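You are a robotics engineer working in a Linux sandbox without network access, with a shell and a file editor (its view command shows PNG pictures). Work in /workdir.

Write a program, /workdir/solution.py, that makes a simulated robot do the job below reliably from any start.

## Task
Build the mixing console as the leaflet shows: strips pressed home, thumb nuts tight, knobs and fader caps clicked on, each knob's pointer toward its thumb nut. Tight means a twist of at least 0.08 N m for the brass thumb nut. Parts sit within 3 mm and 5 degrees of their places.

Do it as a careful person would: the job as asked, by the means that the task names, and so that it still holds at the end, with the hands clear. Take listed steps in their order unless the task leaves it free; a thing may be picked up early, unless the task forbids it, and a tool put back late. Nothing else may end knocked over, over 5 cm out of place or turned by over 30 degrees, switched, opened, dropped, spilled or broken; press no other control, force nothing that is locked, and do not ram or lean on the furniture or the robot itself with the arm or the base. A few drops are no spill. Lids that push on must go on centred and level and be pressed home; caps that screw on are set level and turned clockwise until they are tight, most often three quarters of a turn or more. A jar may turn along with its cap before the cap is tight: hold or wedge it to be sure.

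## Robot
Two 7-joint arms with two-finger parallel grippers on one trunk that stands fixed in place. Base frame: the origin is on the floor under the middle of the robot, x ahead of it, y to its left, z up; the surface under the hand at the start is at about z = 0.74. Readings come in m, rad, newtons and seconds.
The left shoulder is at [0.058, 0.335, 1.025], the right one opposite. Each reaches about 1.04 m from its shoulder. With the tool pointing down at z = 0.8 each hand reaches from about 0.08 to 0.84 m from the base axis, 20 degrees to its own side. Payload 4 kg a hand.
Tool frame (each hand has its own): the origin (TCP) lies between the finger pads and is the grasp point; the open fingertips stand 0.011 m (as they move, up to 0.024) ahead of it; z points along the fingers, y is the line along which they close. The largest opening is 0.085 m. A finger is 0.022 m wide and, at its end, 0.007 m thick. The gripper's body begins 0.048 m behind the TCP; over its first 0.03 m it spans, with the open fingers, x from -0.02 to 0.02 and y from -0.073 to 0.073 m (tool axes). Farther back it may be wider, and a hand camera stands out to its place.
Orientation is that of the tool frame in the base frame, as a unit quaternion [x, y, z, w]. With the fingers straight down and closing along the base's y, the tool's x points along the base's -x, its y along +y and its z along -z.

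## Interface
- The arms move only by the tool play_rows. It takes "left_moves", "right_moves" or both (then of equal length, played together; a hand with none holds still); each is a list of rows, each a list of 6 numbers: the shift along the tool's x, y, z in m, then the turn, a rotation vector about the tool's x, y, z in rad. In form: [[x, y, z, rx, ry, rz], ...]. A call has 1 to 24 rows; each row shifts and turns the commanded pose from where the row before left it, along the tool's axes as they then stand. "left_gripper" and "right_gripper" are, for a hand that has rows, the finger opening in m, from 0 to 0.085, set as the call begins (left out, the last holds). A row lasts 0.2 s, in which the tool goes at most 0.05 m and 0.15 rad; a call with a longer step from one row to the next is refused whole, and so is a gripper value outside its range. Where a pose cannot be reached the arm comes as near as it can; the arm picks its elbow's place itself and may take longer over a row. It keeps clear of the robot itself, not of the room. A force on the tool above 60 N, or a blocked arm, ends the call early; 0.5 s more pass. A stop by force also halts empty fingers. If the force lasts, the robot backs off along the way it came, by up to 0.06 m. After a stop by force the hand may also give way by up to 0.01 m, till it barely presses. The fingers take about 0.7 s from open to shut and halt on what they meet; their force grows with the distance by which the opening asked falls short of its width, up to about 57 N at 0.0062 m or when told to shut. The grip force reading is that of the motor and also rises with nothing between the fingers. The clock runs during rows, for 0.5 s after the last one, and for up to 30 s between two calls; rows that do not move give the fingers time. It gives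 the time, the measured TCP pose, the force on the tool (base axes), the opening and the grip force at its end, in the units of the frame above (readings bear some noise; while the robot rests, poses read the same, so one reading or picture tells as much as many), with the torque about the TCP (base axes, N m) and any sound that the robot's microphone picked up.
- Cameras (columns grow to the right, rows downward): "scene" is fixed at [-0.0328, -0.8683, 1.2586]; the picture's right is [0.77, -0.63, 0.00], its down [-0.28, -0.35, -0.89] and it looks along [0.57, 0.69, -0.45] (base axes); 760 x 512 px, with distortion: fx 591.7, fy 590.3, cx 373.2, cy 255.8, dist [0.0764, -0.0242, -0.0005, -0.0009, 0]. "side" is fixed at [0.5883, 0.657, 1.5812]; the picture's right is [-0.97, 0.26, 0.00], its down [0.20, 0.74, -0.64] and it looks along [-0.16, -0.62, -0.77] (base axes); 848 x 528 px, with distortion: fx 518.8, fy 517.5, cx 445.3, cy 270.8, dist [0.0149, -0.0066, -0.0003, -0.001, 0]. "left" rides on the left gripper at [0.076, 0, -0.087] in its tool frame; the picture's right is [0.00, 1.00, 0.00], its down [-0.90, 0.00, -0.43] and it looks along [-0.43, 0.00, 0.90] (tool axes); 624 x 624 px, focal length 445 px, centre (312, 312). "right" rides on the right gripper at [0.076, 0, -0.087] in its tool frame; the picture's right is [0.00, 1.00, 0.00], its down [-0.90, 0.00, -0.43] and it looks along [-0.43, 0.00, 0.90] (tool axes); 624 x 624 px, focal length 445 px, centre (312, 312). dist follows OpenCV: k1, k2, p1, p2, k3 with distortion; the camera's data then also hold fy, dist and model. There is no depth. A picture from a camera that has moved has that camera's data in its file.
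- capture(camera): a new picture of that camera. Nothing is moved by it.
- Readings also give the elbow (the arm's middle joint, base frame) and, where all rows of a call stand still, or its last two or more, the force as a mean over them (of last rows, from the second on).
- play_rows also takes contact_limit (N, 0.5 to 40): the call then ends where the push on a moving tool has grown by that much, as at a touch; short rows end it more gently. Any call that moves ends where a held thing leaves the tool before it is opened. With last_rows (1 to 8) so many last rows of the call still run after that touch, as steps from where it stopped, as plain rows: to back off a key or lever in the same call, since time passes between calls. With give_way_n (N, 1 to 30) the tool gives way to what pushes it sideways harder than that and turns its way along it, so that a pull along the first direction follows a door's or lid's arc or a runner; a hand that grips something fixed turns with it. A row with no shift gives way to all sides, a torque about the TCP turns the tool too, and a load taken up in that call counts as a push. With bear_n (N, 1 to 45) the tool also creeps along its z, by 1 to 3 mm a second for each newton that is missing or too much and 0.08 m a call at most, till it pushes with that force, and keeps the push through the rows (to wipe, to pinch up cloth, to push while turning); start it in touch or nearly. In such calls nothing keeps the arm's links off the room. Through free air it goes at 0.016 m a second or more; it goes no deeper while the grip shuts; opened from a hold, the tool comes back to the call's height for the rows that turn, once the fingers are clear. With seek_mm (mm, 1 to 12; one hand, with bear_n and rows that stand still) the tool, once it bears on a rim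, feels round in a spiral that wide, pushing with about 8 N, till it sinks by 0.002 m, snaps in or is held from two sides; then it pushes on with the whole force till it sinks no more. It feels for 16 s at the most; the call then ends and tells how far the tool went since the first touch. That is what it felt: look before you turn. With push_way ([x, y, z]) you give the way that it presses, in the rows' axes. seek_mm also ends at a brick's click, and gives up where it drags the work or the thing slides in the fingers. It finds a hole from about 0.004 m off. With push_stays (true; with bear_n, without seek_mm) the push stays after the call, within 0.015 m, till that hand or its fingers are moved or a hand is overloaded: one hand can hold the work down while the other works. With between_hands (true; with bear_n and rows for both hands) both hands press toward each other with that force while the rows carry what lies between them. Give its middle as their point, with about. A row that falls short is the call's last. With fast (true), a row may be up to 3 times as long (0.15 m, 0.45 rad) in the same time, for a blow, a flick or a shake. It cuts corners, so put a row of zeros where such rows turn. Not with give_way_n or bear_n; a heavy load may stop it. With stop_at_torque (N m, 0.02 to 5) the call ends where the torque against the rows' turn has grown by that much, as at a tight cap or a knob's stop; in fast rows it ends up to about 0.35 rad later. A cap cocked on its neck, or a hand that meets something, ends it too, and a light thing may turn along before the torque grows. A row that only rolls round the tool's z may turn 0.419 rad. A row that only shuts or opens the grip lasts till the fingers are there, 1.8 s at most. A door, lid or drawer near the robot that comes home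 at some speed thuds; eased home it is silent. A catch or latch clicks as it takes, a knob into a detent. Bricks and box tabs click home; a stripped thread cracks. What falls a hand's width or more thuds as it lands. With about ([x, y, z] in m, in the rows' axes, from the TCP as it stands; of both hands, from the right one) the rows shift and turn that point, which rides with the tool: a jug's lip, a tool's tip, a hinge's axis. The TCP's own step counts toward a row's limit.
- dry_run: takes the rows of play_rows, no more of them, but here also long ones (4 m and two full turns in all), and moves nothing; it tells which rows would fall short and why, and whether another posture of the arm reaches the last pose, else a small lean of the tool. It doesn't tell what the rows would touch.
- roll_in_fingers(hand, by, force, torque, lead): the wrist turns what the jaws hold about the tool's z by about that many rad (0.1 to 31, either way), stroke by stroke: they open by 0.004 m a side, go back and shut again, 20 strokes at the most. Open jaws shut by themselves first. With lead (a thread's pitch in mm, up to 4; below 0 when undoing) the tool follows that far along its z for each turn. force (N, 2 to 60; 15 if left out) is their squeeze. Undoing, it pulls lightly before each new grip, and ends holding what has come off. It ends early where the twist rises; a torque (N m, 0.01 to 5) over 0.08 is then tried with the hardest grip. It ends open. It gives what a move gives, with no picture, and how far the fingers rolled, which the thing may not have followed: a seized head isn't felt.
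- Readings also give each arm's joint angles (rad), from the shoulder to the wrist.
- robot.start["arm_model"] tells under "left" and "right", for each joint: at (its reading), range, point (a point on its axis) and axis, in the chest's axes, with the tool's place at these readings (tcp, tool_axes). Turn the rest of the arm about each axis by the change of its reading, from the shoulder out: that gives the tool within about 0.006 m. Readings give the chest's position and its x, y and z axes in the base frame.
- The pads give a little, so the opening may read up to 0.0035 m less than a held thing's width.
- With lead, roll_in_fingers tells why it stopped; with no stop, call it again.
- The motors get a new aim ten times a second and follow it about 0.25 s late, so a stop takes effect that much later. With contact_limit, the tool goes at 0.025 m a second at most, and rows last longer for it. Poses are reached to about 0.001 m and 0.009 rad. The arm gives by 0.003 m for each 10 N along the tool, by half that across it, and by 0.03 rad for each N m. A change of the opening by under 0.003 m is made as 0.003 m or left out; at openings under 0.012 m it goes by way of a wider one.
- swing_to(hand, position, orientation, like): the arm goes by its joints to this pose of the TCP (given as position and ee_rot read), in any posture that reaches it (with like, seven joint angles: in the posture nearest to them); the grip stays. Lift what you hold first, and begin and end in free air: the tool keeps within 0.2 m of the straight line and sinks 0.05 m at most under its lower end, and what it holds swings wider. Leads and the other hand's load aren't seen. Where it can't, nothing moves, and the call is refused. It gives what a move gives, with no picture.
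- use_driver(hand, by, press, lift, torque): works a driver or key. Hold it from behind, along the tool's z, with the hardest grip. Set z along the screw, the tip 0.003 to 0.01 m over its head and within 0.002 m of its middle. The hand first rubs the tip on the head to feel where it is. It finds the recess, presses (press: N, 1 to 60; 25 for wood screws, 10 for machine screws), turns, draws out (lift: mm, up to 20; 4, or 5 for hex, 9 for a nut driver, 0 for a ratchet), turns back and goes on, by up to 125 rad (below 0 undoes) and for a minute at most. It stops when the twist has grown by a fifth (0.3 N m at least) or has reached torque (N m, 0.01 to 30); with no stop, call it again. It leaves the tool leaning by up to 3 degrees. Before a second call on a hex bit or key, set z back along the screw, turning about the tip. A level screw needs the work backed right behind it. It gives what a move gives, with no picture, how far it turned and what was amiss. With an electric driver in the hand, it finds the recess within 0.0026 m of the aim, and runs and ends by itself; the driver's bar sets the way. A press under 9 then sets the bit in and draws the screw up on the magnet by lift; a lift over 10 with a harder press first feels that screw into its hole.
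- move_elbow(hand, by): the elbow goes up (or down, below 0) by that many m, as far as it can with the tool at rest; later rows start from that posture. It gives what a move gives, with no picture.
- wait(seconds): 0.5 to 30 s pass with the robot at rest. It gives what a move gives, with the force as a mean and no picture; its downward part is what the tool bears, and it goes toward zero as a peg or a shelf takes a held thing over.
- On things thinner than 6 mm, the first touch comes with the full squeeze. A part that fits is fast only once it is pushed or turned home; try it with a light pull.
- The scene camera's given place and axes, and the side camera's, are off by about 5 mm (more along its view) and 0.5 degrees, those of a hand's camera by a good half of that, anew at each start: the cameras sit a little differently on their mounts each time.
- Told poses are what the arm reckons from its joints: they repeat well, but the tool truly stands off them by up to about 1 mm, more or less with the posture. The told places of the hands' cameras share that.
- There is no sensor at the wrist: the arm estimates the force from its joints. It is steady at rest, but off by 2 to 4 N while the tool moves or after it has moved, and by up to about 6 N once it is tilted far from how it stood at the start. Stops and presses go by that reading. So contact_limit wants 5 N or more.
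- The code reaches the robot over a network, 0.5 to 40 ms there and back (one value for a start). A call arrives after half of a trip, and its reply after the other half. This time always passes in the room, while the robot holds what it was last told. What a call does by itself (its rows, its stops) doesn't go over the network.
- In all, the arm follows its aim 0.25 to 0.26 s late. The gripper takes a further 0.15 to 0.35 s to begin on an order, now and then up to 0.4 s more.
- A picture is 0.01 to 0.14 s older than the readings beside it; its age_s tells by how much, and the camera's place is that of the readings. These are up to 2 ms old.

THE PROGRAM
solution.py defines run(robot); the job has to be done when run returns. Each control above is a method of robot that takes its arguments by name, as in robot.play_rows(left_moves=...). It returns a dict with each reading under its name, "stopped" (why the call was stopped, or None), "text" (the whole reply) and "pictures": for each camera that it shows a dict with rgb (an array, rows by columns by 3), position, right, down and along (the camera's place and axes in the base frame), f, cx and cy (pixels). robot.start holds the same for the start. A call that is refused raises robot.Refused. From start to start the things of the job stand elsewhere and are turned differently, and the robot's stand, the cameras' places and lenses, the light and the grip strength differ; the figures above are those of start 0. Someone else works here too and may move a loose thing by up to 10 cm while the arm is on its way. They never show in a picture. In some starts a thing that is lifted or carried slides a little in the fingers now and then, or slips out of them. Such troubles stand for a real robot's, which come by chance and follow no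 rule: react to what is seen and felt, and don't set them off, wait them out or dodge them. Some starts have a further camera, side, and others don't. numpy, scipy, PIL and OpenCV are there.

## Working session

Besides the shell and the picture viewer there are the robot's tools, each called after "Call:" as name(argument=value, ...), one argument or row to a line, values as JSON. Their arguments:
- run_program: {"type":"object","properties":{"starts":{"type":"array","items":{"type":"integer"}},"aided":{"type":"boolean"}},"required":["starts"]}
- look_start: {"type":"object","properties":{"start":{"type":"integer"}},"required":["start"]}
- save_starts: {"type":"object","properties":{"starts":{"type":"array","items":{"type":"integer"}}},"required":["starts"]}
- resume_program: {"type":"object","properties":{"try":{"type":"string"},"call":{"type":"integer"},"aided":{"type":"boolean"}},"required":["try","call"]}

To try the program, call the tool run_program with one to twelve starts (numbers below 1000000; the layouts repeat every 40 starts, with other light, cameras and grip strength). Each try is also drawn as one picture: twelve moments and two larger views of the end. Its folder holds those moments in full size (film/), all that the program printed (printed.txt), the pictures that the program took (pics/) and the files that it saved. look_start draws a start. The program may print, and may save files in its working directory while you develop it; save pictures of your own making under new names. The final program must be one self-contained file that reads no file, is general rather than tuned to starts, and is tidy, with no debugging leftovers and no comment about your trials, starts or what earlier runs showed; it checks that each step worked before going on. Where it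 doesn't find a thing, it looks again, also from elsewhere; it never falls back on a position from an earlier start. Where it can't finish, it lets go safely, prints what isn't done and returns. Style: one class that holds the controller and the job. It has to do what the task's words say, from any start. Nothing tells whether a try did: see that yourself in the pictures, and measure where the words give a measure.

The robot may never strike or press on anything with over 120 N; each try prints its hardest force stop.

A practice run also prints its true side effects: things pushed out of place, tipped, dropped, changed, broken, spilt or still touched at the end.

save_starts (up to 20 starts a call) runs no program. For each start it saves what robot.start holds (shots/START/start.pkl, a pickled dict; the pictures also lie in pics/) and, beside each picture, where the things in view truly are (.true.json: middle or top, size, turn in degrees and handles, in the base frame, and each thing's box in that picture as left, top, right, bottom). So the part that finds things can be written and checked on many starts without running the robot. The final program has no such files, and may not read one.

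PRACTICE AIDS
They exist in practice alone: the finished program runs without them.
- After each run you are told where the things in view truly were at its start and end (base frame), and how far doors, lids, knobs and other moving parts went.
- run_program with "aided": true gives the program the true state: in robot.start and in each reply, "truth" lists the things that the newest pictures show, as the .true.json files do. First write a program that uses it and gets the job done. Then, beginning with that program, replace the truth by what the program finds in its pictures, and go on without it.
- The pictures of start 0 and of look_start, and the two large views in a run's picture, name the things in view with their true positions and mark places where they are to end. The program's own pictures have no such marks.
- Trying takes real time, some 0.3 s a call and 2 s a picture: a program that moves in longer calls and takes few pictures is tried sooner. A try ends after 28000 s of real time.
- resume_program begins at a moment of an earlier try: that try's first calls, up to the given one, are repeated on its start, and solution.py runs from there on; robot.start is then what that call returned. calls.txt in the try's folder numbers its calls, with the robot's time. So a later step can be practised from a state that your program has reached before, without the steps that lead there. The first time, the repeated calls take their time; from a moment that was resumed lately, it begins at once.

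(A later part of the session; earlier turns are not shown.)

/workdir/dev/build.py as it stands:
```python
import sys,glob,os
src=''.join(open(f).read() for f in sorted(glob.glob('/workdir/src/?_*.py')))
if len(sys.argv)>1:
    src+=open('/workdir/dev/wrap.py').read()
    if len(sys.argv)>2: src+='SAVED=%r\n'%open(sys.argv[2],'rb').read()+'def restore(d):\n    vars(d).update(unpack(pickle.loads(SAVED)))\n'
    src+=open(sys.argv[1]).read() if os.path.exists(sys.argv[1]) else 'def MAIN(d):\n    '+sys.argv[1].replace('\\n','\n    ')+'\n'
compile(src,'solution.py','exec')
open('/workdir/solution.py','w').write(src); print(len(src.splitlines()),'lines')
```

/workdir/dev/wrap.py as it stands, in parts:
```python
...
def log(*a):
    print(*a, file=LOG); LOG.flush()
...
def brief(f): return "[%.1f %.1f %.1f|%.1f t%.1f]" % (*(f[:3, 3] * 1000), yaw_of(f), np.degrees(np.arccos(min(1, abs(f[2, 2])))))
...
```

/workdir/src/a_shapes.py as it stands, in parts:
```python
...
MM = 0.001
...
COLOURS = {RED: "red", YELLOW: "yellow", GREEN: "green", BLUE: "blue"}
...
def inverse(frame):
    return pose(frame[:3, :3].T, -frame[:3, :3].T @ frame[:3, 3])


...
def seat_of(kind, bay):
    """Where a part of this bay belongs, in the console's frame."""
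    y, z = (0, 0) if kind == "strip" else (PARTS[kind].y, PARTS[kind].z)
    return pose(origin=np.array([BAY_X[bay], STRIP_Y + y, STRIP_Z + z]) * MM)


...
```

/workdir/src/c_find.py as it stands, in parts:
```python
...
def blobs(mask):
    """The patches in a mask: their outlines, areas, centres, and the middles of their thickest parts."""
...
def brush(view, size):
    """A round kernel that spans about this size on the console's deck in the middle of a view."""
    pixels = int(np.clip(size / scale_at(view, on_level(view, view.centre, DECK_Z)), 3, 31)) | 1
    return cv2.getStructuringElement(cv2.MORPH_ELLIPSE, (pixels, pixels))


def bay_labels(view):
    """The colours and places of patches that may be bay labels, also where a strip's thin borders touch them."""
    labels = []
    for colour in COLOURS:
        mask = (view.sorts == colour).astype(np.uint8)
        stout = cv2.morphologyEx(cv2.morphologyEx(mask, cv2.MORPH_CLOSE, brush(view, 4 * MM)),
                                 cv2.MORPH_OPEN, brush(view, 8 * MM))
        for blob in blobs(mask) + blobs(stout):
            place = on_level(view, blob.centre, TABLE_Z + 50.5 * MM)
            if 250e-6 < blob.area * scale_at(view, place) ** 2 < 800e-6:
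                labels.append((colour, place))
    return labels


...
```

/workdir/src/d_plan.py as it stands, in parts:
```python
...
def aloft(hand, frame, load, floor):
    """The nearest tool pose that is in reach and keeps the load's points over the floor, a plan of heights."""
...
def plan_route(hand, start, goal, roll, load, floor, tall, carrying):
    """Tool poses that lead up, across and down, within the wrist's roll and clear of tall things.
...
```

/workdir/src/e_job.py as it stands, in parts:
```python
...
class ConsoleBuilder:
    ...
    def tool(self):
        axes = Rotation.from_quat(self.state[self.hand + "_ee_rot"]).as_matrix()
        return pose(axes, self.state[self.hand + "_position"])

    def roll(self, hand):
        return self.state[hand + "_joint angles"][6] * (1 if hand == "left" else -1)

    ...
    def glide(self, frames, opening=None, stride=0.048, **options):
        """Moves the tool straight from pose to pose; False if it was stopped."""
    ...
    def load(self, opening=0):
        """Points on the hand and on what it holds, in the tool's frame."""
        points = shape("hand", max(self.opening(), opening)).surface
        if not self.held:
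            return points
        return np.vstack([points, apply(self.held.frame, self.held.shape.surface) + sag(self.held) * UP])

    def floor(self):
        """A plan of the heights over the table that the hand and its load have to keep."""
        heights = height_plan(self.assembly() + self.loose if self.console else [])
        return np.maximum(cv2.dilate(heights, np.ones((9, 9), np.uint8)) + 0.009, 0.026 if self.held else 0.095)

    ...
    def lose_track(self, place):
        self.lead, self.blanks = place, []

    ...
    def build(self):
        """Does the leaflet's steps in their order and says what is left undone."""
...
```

View /workdir/pics/t.png

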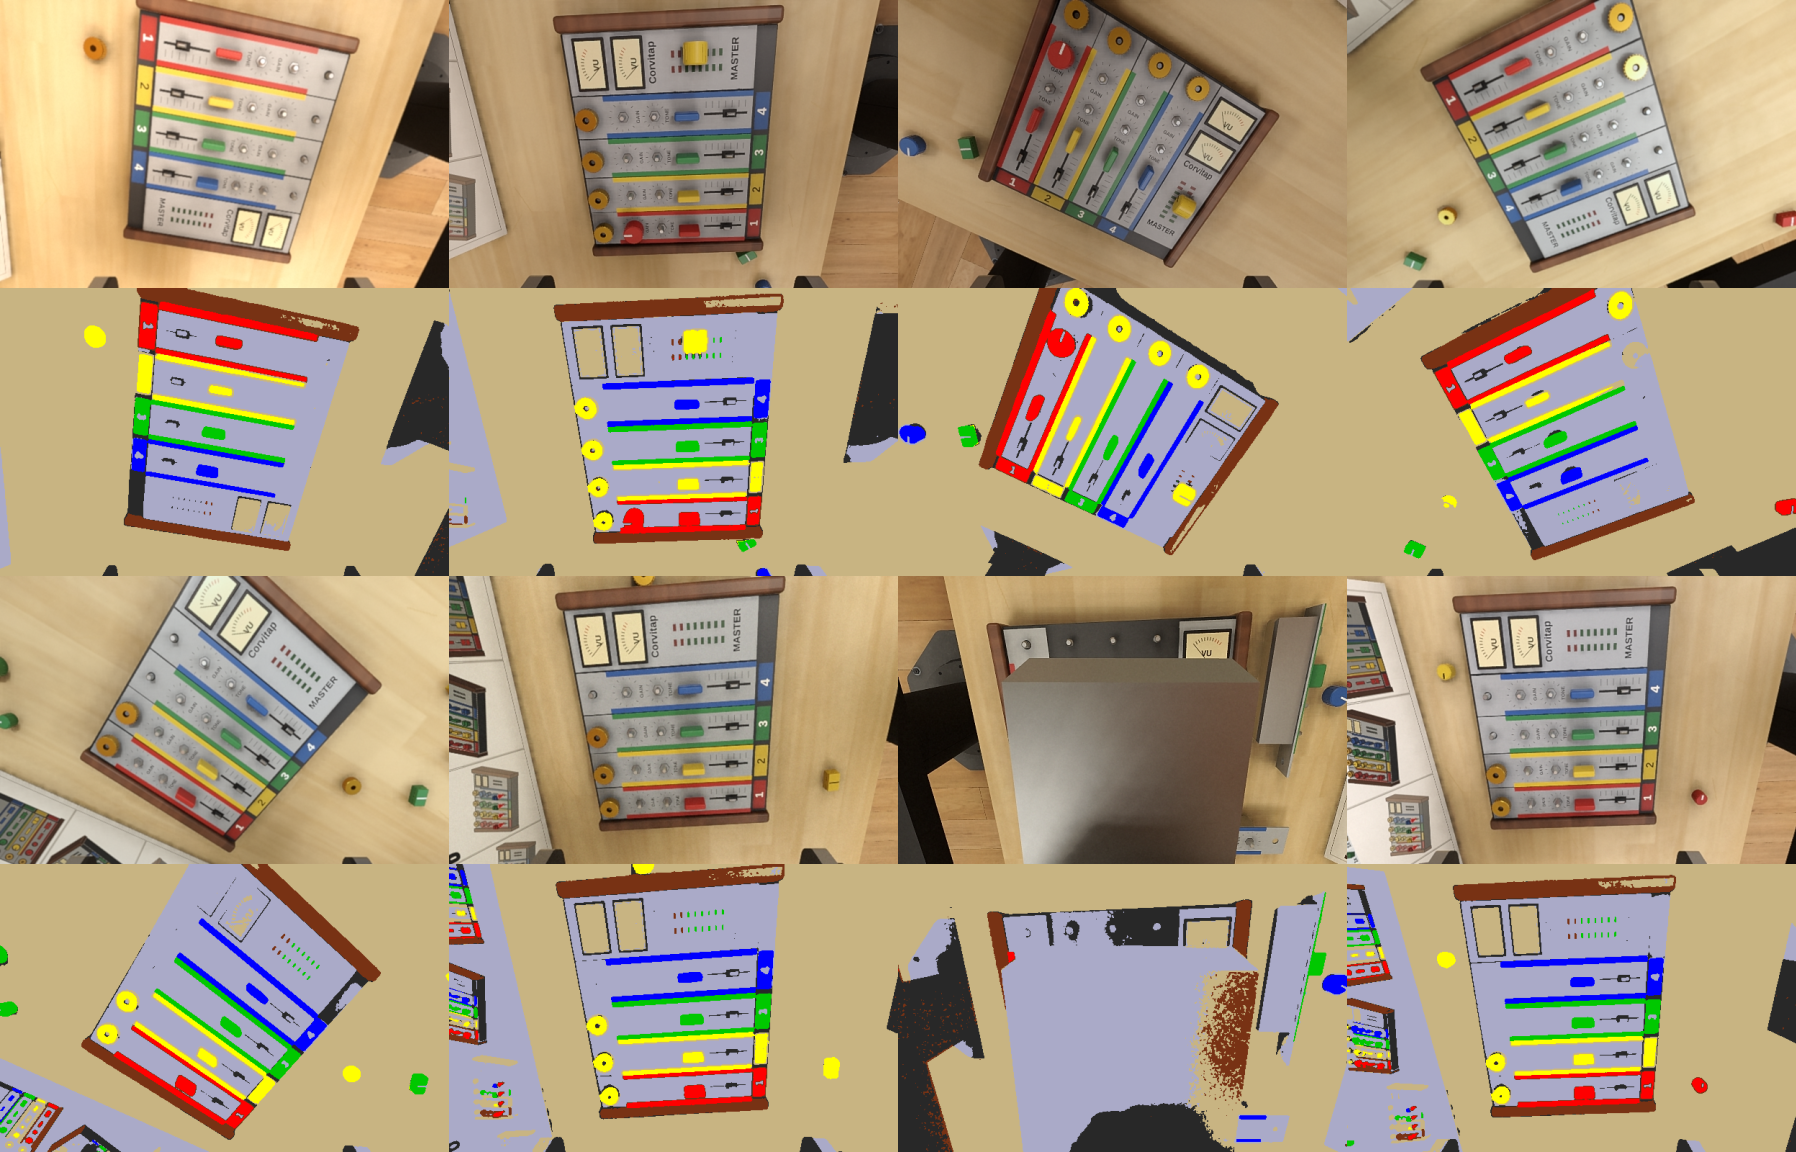

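```bash
cd /workdir; python3 - <<'E'
p='src/c_find.py'
s=open(p).read()
old='''        stout = cv2.morphologyEx(cv2.morphologyEx(mask, cv2.MORPH_CLOSE, brush(view, 4 * MM)),
                                 cv2.MORPH_OPEN, brush(view, 8 * MM))
        for blob in blobs(mask) + blobs(stout):
'''
new='''        cv2.drawContours(mask, cv2.findContours(mask, cv2.RETR_EXTERNAL, cv2.CHAIN_APPROX_SIMPLE)[0], -1, 1, cv2.FILLED)
        for blob in blobs(mask) + blobs(cv2.morphologyEx(mask, cv2.MORPH_OPEN, brush(view, 9 * MM))):
'''
assert old in s
s=s.replace(old,new)
open(p,'w').write(s)
E
sed -i 's/Pool(4)/Pool(2)/' dev/x7.py; OMP_NUM_THREADS=1 python3 dev/x7.py | awk '/survey/{r=$1; if ($4>7) print; next} {print r, $0}'
```

```text
034_start3054      053_left off 44.4 mm 0.19 rad 0.4s
034_start3054      160_right off 45.6 mm 0.17 rad 0.1s
034_start3143      066_right off 38.5 mm 0.25 rad 0.3s
034_start3211      192_right off 2.2 mm 0.01 rad 0.1s
034_start3211      194_right off 1.7 mm 0.01 rad 0.2s
034_start3275      052_right off 19.0 mm 0.00 rad 0.3s
034_start3275      370_left off 25.0 mm 0.01 rad 0.2s
034_start3275      486_right off 18.3 mm 0.00 rad 0.4s
034_start3340      052_right off 39.1 mm 0.00 rad 0.4s
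034_start3340      317_left off 38.4 mm 0.00 rad 0.3s
034_start3340      523_right off 38.9 mm 0.00 rad 0.2s
034_start3340      525_right off 38.0 mm 0.00 rad 0.1s
034_start3340      527_right off 40.8 mm 0.00 rad 0.3s
034_start3477      055_left off 42.6 mm 0.01 rad 0.3s
034_start3477      192_right off 44.6 mm 0.00 rad 0.3s
035_start4000      658_left off 5.4 mm 0.00 rad 0.5s
035_start4295      264_left off 0.4 mm 0.00 rad 0.1s
035_start4295      266_left off 3.9 mm 0.00 rad 0.1s
035_start4295      269_left off 2.3 mm 0.00 rad 0.2s
036_start5064      386_right off 2.3 mm 0.00 rad 0.3s
036_start5188      297_right off 4.7 mm 0.02 rad 0.1s
036_start5188      299_right off 6.0 mm 0.02 rad 0.1s
036_start5188      301_right off 4.7 mm 0.02 rad 0.1s
036_start5312      114_left NONE 0.0s
036_start5312      117_left NONE 0.0s
036_start5312      119_left NONE 0.0s
036_start5312      360_left off 8.8 mm 0.02 rad 0.2s
036_start5354      677_left off 4.2 mm 0.00 rad 0.4s
036_start5396      101_left off 5.5 mm 0.01 rad 0.3s
036_start5396      197_left off 5.2 mm 0.01 rad 0.1s
036_start5396      288_left off 4.7 mm 0.01 rad 0.1s
036_start5396      378_left off 5.2 mm 0.01 rad 0.3s
036_start5396      465_left off 4.7 mm 0.01 rad 0.3s
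036_start5396      552_left off 5.4 mm 0.01 rad 0.3s
036_start5396      638_left off 5.6 mm 0.01 rad 0.3s
036_start5396      724_left off 4.7 mm 0.01 rad 0.1s
043_start6043      123_left off 6.4 mm 0.01 rad 0.2s
043_start6043      140_left off 6.4 mm 0.01 rad 0.2s
043_start6043      325_right off 2.1 mm 0.01 rad 0.1s
043_start6043      327_right off 2.4 mm 0.00 rad 0.1s
043_start6043      329_right off 3.0 mm 0.00 rad 0.2s
043_start6043      632_right off 2.9 mm 0.01 rad 0.3s
043_start6043      635_right off 2.5 mm 0.00 rad 0.3s
043_start6043      637_right off 1.7 mm 0.01 rad 0.3s
043_start6086      288_right off 5.0 mm 0.01 rad 0.2s
043_start6129      587_left off 3.8 mm 0.01 rad 0.3s
043_start6214      057_left off 45.0 mm 0.10 rad 0.3s
043_start6214      159_right off 42.2 mm 0.10 rad 0.1s
043_start6257      377_right off 3.2 mm 0.01 rad 0.2s
043_start6300      052_right off 37.2 mm 0.01 rad 0.3s
043_start6343      067_right off 35.9 mm 0.26 rad 0.3s
043_start6343      185_right off 35.9 mm 0.26 rad 0.2s
043_start6343      690_left off 36.3 mm 0.26 rad 0.8s
043_start6436      052_right off 6.2 mm 0.00 rad 0.2s
043_start6436      665_left off 1.2 mm 0.00 rad 0.4s
043_start6478      242_right off 4.5 mm 0.01 rad 0.1s
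043_start6478      244_right off 0.4 mm 0.01 rad 0.1s
043_start6478      247_right off 4.6 mm 0.00 rad 0.3s
043_start6478      467_left off 2.3 mm 0.01 rad 0.3s
```

```bash
cd /workdir; cat > dev/m_drop.py <<'E'
def MAIN(d):
    global PATIENCE
    PATIENCE = 9000
    rng = np.random.default_rng(int(d.state["pictures"]["left"]["rgb"].sum()))
    dropped, insert = {}, d.insert
    def ins(bay):
        kind = d.held.kind
        if dropped.get((kind, bay), 0) < DROPS.get(kind, 0):
            dropped[kind, bay] = dropped.get((kind, bay), 0) + 1
            goal = aloft(d.hand, d.console.frame @ seat_of(kind, bay) @ inverse(d.held.frame), d.load(), d.floor())
            route = plan_route(d.hand, d.tool(), goal, d.roll(d.hand), d.load(), d.floor(), [d.leaflet] if d.leaflet else [], True)
            if route:
                k = int(rng.integers(0, len(route)))
                if k: d.glide(route[:k], None, 0.034)
                width, d.held = d.held.width, None
                d.glide(route[k:k + 4], width + 0.005, 0.034)
                d.lose_track(d.tool()[:3, 3])
                log("DROP", kind, COLOURS[bay], k, len(route), brief(inverse(d.console.frame) @ d.tool()))
                raise Dropped("dropped")
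        return insert(bay)
    d.insert = ins
    global print
    plain = print
    print = lambda *a: None if str(a[0]).endswith("dropped") else plain(*a)
    d.build()
class Dropped(RuntimeError): pass
DROPS = {"strip": 2, "nut": 1, "large knob": 1, "small knob": 1, "cap": 1}
E
python3 dev/build.py dev/m_drop.py
```

```text
2175 lines
```

Call:
run_program(
  starts=[2,5,7,12,18,26],
  aided=true,
)

```text
start 2: the program ran to its end; ended at 6 s after 3 calls; force stops 0; side effects: none; picture: runs/044_start2/film.png
truly, at the start (base frame, m): console frame middle [0.51, -0.039, 0.772], turned -97.0 degrees; red channel strip middle [0.698, -0.373, 0.76], turned 28.0 degrees; yellow channel strip middle [0.562, 0.143, 0.772], turned -93.0 degrees; green channel strip middle [0.646, 0.215, 0.772], turned -92.0 degrees; blue channel strip middle [0.567, -0.217, 0.772], turned -92.0 degrees; brass thumb nut middle [0.584, -0.357, 0.747], turned -64.0 degrees; brass thumb nut middle [0.352, -0.14, 0.747], turned 180.0 degrees; brass thumb nut middle [0.37, 0.265, 0.747], turned 120.0 degrees; brass thumb nut middle [0.71, 0.292, 0.747], turned -107.0 degrees; large red knob middle [0.498, 0.214, 0.749], turned -119.0 degrees; large yellow knob middle [0.701, -0.207, 0.749], turned 23.0 degrees; large green knob middle [0.516, -0.537, 0.749], turned -180.0 degrees; large blue knob middle [0.683, 0.046, 0.749], turned -29.0 degrees; small red knob middle [0.58, 0.313, 0.749], turned -147.0 degrees; small yellow knob middle [0.368, -0.426, 0.749], turned 28.0 degrees; small green knob middle [0.448, -0.505, 0.749], turned 67.0 degrees
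truly, at the end (base frame, m): console frame middle [0.51, -0.039, 0.772], turned -97.0 degrees; red channel strip middle [0.698, -0.373, 0.76], turned 28.0 degrees; yellow channel strip middle [0.562, 0.143, 0.772], turned -93.0 degrees; green channel strip middle [0.646, 0.215, 0.772], turned -92.0 degrees; blue channel strip middle [0.567, -0.217, 0.772], turned -92.0 degrees; brass thumb nut middle [0.584, -0.357, 0.747], turned -64.0 degrees; brass thumb nut middle [0.352, -0.14, 0.747], turned 180.0 degrees; brass thumb nut middle [0.37, 0.265, 0.747], turned 120.0 degrees; brass thumb nut middle [0.71, 0.292, 0.747], turned -107.0 degrees; large red knob middle [0.498, 0.214, 0.749], turned -119.0 degrees; large yellow knob middle [0.701, -0.207, 0.749], turned 23.0 degrees; large green knob middle [0.516, -0.537, 0.749], turned -180.0 degrees; large blue knob middle [0.683, 0.046, 0.749], turned -29.0 degrees; small red knob middle [0.58, 0.313, 0.749], turned -147.0 degrees; small yellow knob middle [0.368, -0.426, 0.749], turned 28.0 degrees; small green knob middle [0.448, -0.505, 0.749], turned 67.0 degrees
MAIN.<locals>.<lambda>() got an unexpected keyword argument 'file'
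MAIN.<locals>.<lambda>() got an unexpected keyword argument 'file'
MAIN.<locals>.<lambda>() got an unexpected keyword argument 'file'
Not done: red strip, yellow strip, green strip, blue strip, thumb nut of the red strip, thumb nut of the yellow strip, thumb nut of the green strip, thumb nut of the blue strip, red large knob, yellow large knob, green large knob, blue large knob, red small knob, yellow small knob, green small knob, blue small knob, red cap, yellow cap, green cap, blue cap
t 5.5 real 4 calls 3

start 5: the program ran to its end; ended at 6 s after 3 calls; force stops 0; side effects: none; picture: runs/044_start5/film.png
truly, at the start (base frame, m): console frame middle [0.563, -0.041, 0.772], turned -87.0 degrees; red channel strip middle [0.646, -0.298, 0.76], turned 86.0 degrees; yellow channel strip middle [0.627, 0.139, 0.772], turned -89.0 degrees; green channel strip middle [0.724, 0.22, 0.76], turned 89.0 degrees; blue channel strip middle [0.57, -0.221, 0.772], turned -94.0 degrees; brass thumb nut middle [0.82, -0.451, 0.747], turned -79.0 degrees; brass thumb nut middle [0.494, -0.311, 0.747], turned 62.0 degrees; brass thumb nut middle [0.763, 0.458, 0.747], turned 104.0 degrees; brass thumb nut middle [0.703, 0.463, 0.747], turned 100.0 degrees; large red knob middle [0.574, 0.404, 0.749], turned 120.0 degrees; large yellow knob middle [0.59, -0.478, 0.749], turned 30.0 degrees; large green knob middle [0.586, -0.389, 0.749], turned -157.0 degrees; large blue knob middle [0.582, 0.216, 0.749], turned -40.0 degrees; small red knob middle [0.382, 0.331, 0.749], turned -164.0 degrees; small yellow knob middle [0.431, -0.378, 0.749], turned 31.0 degrees; small green knob middle [0.483, -0.4, 0.749], turned -20.0 degrees
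truly, at the end (base frame, m): console frame middle [0.563, -0.041, 0.772], turned -87.0 degrees; red channel strip middle [0.646, -0.298, 0.76], turned 86.0 degrees; yellow channel strip middle [0.627, 0.139, 0.772], turned -89.0 degrees; green channel strip middle [0.724, 0.22, 0.76], turned 89.0 degrees; blue channel strip middle [0.57, -0.221, 0.772], turned -94.0 degrees; brass thumb nut middle [0.82, -0.451, 0.747], turned -79.0 degrees; brass thumb nut middle [0.494, -0.311, 0.747], turned 62.0 degrees; brass thumb nut middle [0.763, 0.458, 0.747], turned 104.0 degrees; brass thumb nut middle [0.703, 0.463, 0.747], turned 100.0 degrees; large red knob middle [0.574, 0.404, 0.749], turned 120.0 degrees; large yellow knob middle [0.59, -0.478, 0.749], turned 30.0 degrees; large green knob middle [0.586, -0.389, 0.749], turned -157.0 degrees; large blue knob middle [0.582, 0.216, 0.749], turned -40.0 degrees; small red knob middle [0.382, 0.331, 0.749], turned -164.0 degrees; small yellow knob middle [0.431, -0.378, 0.749], turned 31.0 degrees; small green knob middle [0.483, -0.4, 0.749], turned -20.0 degrees
MAIN.<locals>.<lambda>() got an unexpected keyword argument 'file'
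MAIN.<locals>.<lambda>() got an unexpected keyword argument 'file'
MAIN.<locals>.<lambda>() got an unexpected keyword argument 'file'
Not done: red strip, yellow strip, green strip, blue strip, thumb nut of the red strip, thumb nut of the yellow strip, thumb nut of the green strip, thumb nut of the blue strip, red large knob, yellow large knob, green large knob, blue large knob, red small knob, yellow small knob, green small knob, blue small knob, red cap, yellow cap, green cap, blue cap
t 5.5 real 3 calls 3

start 7: the program ran to its end; ended at 6 s after 3 calls; force stops 0; side effects: none; picture: runs/044_start7/film.png
truly, at the start (base frame, m): console frame middle [0.479, 0.058, 0.772], turned -88.0 degrees; red channel strip middle [0.36, -0.413, 0.76], turned 152.0 degrees; yellow channel strip middle [0.513, 0.233, 0.772], turned -87.0 degrees; green channel strip middle [0.569, 0.324, 0.76], turned 78.0 degrees; blue channel strip middle [0.524, -0.131, 0.772], turned -89.0 degrees; brass thumb nut middle [0.517, -0.32, 0.747], turned -174.0 degrees; brass thumb nut middle [0.477, -0.256, 0.747], turned -147.0 degrees; brass thumb nut middle [0.577, 0.568, 0.747], turned 98.0 degrees; brass thumb nut middle [0.58, 0.457, 0.747], turned -99.0 degrees; large red knob middle [0.279, 0.425, 0.749], turned -14.0 degrees; large yellow knob middle [0.64, -0.314, 0.749], turned -79.0 degrees; large green knob middle [0.331, -0.034, 0.749], turned -176.0 degrees; large blue knob middle [0.321, 0.202, 0.749], turned 2.0 degrees; small red knob middle [0.548, 0.53, 0.749], turned -85.0 degrees; small yellow knob middle [0.589, -0.329, 0.749], turned -162.0 degrees; small green knob middle [0.63, -0.081, 0.749], turned -87.0 degrees
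truly, at the end (base frame, m): console frame middle [0.479, 0.058, 0.772], turned -88.0 degrees; red channel strip middle [0.36, -0.413, 0.76], turned 152.0 degrees; yellow channel strip middle [0.513, 0.233, 0.772], turned -87.0 degrees; green channel strip middle [0.569, 0.324, 0.76], turned 78.0 degrees; blue channel strip middle [0.524, -0.131, 0.772], turned -89.0 degrees; brass thumb nut middle [0.517, -0.32, 0.747], turned -174.0 degrees; brass thumb nut middle [0.477, -0.256, 0.747], turned -147.0 degrees; brass thumb nut middle [0.577, 0.568, 0.747], turned 98.0 degrees; brass thumb nut middle [0.58, 0.457, 0.747], turned -99.0 degrees; large red knob middle [0.279, 0.425, 0.749], turned -14.0 degrees; large yellow knob middle [0.64, -0.314, 0.749], turned -79.0 degrees; large green knob middle [0.331, -0.034, 0.749], turned -176.0 degrees; large blue knob middle [0.321, 0.202, 0.749], turned 2.0 degrees; small red knob middle [0.548, 0.53, 0.749], turned -85.0 degrees; small yellow knob middle [0.589, -0.329, 0.749], turned -162.0 degrees; small green knob middle [0.63, -0.081, 0.749], turned -87.0 degrees
MAIN.<locals>.<lambda>() got an unexpected keyword argument 'file'
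MAIN.<locals>.<lambda>() got an unexpected keyword argument 'file'
MAIN.<locals>.<lambda>() got an unexpected keyword argument 'file'
Not done: red strip, yellow strip, green strip, blue strip, thumb nut of the red strip, thumb nut of the yellow strip, thumb nut of the green strip, thumb nut of the blue strip, red large knob, yellow large knob, green large knob, blue large knob, red small knob, yellow small knob, green small knob, blue small knob, red cap, yellow cap, green cap, blue cap
t 5.6 real 3 calls 3

start 12: the program ran to its end; ended at 6 s after 3 calls; force stops 0; side effects: none; picture: runs/044_start12/film.png
truly, at the start (base frame, m): console frame middle [0.542, 0.01, 0.772], turned -90.0 degrees; red channel strip middle [0.605, -0.25, 0.772], turned -97.0 degrees; yellow channel strip middle [0.493, 0.191, 0.772], turned -79.0 degrees; green channel strip middle [0.697, 0.294, 0.76], turned -164.0 degrees; blue channel strip middle [0.52, -0.164, 0.76], turned -81.0 degrees; brass thumb nut middle [0.556, -0.423, 0.747], turned 6.0 degrees; brass thumb nut middle [0.639, -0.324, 0.747], turned 19.0 degrees; brass thumb nut middle [0.488, 0.527, 0.747], turned -159.0 degrees; brass thumb nut middle [0.362, 0.257, 0.747], turned -79.0 degrees; large red knob middle [0.547, 0.456, 0.749], turned 24.0 degrees; large yellow knob middle [0.604, -0.456, 0.749], turned 176.0 degrees; large green knob middle [0.389, -0.476, 0.749], turned -50.0 degrees; large blue knob middle [0.518, 0.324, 0.749], turned 44.0 degrees; small red knob middle [0.466, 0.285, 0.749], turned 22.0 degrees; small yellow knob middle [0.487, -0.369, 0.749], turned -61.0 degrees; small green knob middle [0.692, -0.125, 0.749], turned -129.0 degrees
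truly, at the end (base frame, m): console frame middle [0.542, 0.01, 0.772], turned -90.0 degrees; red channel strip middle [0.605, -0.25, 0.772], turned -97.0 degrees; yellow channel strip middle [0.493, 0.191, 0.772], turned -79.0 degrees; green channel strip middle [0.697, 0.294, 0.76], turned -164.0 degrees; blue channel strip middle [0.52, -0.164, 0.76], turned -81.0 degrees; brass thumb nut middle [0.556, -0.423, 0.747], turned 6.0 degrees; brass thumb nut middle [0.639, -0.324, 0.747], turned 19.0 degrees; brass thumb nut middle [0.488, 0.527, 0.747], turned -159.0 degrees; brass thumb nut middle [0.362, 0.257, 0.747], turned -79.0 degrees; large red knob middle [0.547, 0.456, 0.749], turned 24.0 degrees; large yellow knob middle [0.604, -0.456, 0.749], turned 176.0 degrees; large green knob middle [0.389, -0.476, 0.749], turned -50.0 degrees; large blue knob middle [0.518, 0.324, 0.749], turned 44.0 degrees; small red knob middle [0.466, 0.285, 0.749], turned 22.0 degrees; small yellow knob middle [0.487, -0.369, 0.749], turned -61.0 degrees; small green knob middle [0.692, -0.125, 0.749], turned -129.0 degrees
MAIN.<locals>.<lambda>() got an unexpected keyword argument 'file'
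MAIN.<locals>.<lambda>() got an unexpected keyword argument 'file'
MAIN.<locals>.<lambda>() got an unexpected keyword argument 'file'
Not done: red strip, yellow strip, green strip, blue strip, thumb nut of the red strip, thumb nut of the yellow strip, thumb nut of the green strip, thumb nut of the blue strip, red large knob, yellow large knob, green large knob, blue large knob, red small knob, yellow small knob, green small knob, blue small knob, red cap, yellow cap, green cap, blue cap
t 5.7 real 3 calls 3

start 18: the program ran to its end; ended at 6 s after 3 calls; force stops 0; side effects: none; picture: runs/044_start18/film.png
truly, at the start (base frame, m): console frame middle [0.48, -0.064, 0.772], turned 3.0 degrees; red channel strip middle [0.515, -0.329, 0.772], turned -90.0 degrees; yellow channel strip middle [0.523, 0.097, 0.772], turned -93.0 degrees; green channel strip middle [0.52, 0.159, 0.772], turned -89.0 degrees; blue channel strip middle [0.431, -0.252, 0.772], turned -78.0 degrees; brass thumb nut middle [0.301, -0.328, 0.747], turned -99.0 degrees; brass thumb nut middle [0.701, -0.409, 0.747], turned 156.0 degrees; brass thumb nut middle [0.492, 0.312, 0.747], turned -156.0 degrees; brass thumb nut middle [0.648, 0.09, 0.747], turned -90.0 degrees; large red knob middle [0.59, 0.27, 0.749], turned 112.0 degrees; large yellow knob middle [0.522, -0.488, 0.749], turned 49.0 degrees; large green knob middle [0.492, -0.399, 0.749], turned -167.0 degrees; large blue knob middle [0.603, 0.366, 0.749], turned -37.0 degrees; small red knob middle [0.561, 0.218, 0.749], turned -59.0 degrees; small yellow knob middle [0.648, -0.128, 0.749], turned -81.0 degrees; small green knob middle [0.628, -0.23, 0.749], turned 171.0 degrees
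truly, at the end (base frame, m): console frame middle [0.48, -0.064, 0.772], turned 3.0 degrees; red channel strip middle [0.515, -0.329, 0.772], turned -90.0 degrees; yellow channel strip middle [0.523, 0.097, 0.772], turned -93.0 degrees; green channel strip middle [0.52, 0.159, 0.772], turned -89.0 degrees; blue channel strip middle [0.431, -0.252, 0.772], turned -78.0 degrees; brass thumb nut middle [0.301, -0.328, 0.747], turned -99.0 degrees; brass thumb nut middle [0.701, -0.409, 0.747], turned 156.0 degrees; brass thumb nut middle [0.492, 0.312, 0.747], turned -156.0 degrees; brass thumb nut middle [0.648, 0.09, 0.747], turned -90.0 degrees; large red knob middle [0.59, 0.27, 0.749], turned 112.0 degrees; large yellow knob middle [0.522, -0.488, 0.749], turned 49.0 degrees; large green knob middle [0.492, -0.399, 0.749], turned -167.0 degrees; large blue knob middle [0.603, 0.366, 0.749], turned -37.0 degrees; small red knob middle [0.561, 0.218, 0.749], turned -59.0 degrees; small yellow knob middle [0.648, -0.128, 0.749], turned -81.0 degrees; small green knob middle [0.628, -0.23, 0.749], turned 171.0 degrees
MAIN.<locals>.<lambda>() got an unexpected keyword argument 'file'
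MAIN.<locals>.<lambda>() got an unexpected keyword argument 'file'
MAIN.<locals>.<lambda>() got an unexpected keyword argument 'file'
Not done: red strip, yellow strip, green strip, blue strip, thumb nut of the red strip, thumb nut of the yellow strip, thumb nut of the green strip, thumb nut of the blue strip, red large knob, yellow large knob, green large knob, blue large knob, red small knob, yellow small knob, green small knob, blue small knob, red cap, yellow cap, green cap, blue cap
t 5.8 real 3 calls 3

start 26: the program ran to its end; ended at 6 s after 3 calls; force stops 0; side effects: none; picture: runs/044_start26/film.png
truly, at the start (base frame, m): console frame middle [0.525, 0.064, 0.772], turned 90.0 degrees; red channel strip middle [0.54, -0.192, 0.76], turned 98.0 degrees; yellow channel strip middle [0.532, 0.232, 0.772], turned -89.0 degrees; green channel strip middle [0.378, 0.343, 0.76], turned 3.0 degrees; blue channel strip middle [0.578, -0.099, 0.772], turned -90.0 degrees; brass thumb nut middle [0.567, -0.455, 0.747], turned 87.0 degrees; brass thumb nut middle [0.617, -0.376, 0.747], turned -99.0 degrees; brass thumb nut middle [0.768, 0.453, 0.747], turned -134.0 degrees; brass thumb nut middle [0.582, 0.38, 0.747], turned -175.0 degrees; large red knob middle [0.646, 0.349, 0.749], turned 83.0 degrees; large yellow knob middle [0.63, -0.277, 0.749], turned 165.0 degrees; large green knob middle [0.717, -0.339, 0.749], turned 54.0 degrees; large blue knob middle [0.476, 0.481, 0.749], turned 137.0 degrees; small red knob middle [0.656, 0.239, 0.749], turned 154.0 degrees; small yellow knob middle [0.404, -0.396, 0.749], turned -49.0 degrees; small green knob middle [0.714, -0.186, 0.749], turned -180.0 degrees
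truly, at the end (base frame, m): console frame middle [0.525, 0.064, 0.772], turned 90.0 degrees; red channel strip middle [0.54, -0.192, 0.76], turned 98.0 degrees; yellow channel strip middle [0.532, 0.232, 0.772], turned -89.0 degrees; green channel strip middle [0.378, 0.343, 0.76], turned 3.0 degrees; blue channel strip middle [0.578, -0.099, 0.772], turned -90.0 degrees; brass thumb nut middle [0.567, -0.455, 0.747], turned 87.0 degrees; brass thumb nut middle [0.617, -0.376, 0.747], turned -99.0 degrees; brass thumb nut middle [0.768, 0.453, 0.747], turned -134.0 degrees; brass thumb nut middle [0.582, 0.38, 0.747], turned -175.0 degrees; large red knob middle [0.646, 0.349, 0.749], turned 83.0 degrees; large yellow knob middle [0.63, -0.277, 0.749], turned 165.0 degrees; large green knob middle [0.717, -0.339, 0.749], turned 54.0 degrees; large blue knob middle [0.476, 0.481, 0.749], turned 137.0 degrees; small red knob middle [0.656, 0.239, 0.749], turned 154.0 degrees; small yellow knob middle [0.404, -0.396, 0.749], turned -49.0 degrees; small green knob middle [0.714, -0.186, 0.749], turned -180.0 degrees
MAIN.<locals>.<lambda>() got an unexpected keyword argument 'file'
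MAIN.<locals>.<lambda>() got an unexpected keyword argument 'file'
MAIN.<locals>.<lambda>() got an unexpected keyword argument 'file'
Not done: red strip, yellow strip, green strip, blue strip, thumb nut of the red strip, thumb nut of the yellow strip, thumb nut of the green strip, thumb nut of the blue strip, red large knob, yellow large knob, green large knob, blue large knob, red small knob, yellow small knob, green small knob, blue small knob, red cap, yellow cap, green cap, blue cap
t 5.6 real 4 calls 3
```

```bash
cd /workdir; sed -i 's/print = lambda \*a: None if str(a\[0\]).endswith("dropped") else plain(\*a)/print = lambda *a, **k: None if not k and str(a[0]).endswith("dropped") else plain(*a, **k)/' dev/m_drop.py; grep -n "lambda" dev/m_drop.py; python3 dev/build.py dev/m_drop.py
```

```text
24:    print = lambda *a, **k: None if not k and str(a[0]).endswith("dropped") else plain(*a, **k)
2175 lines
```

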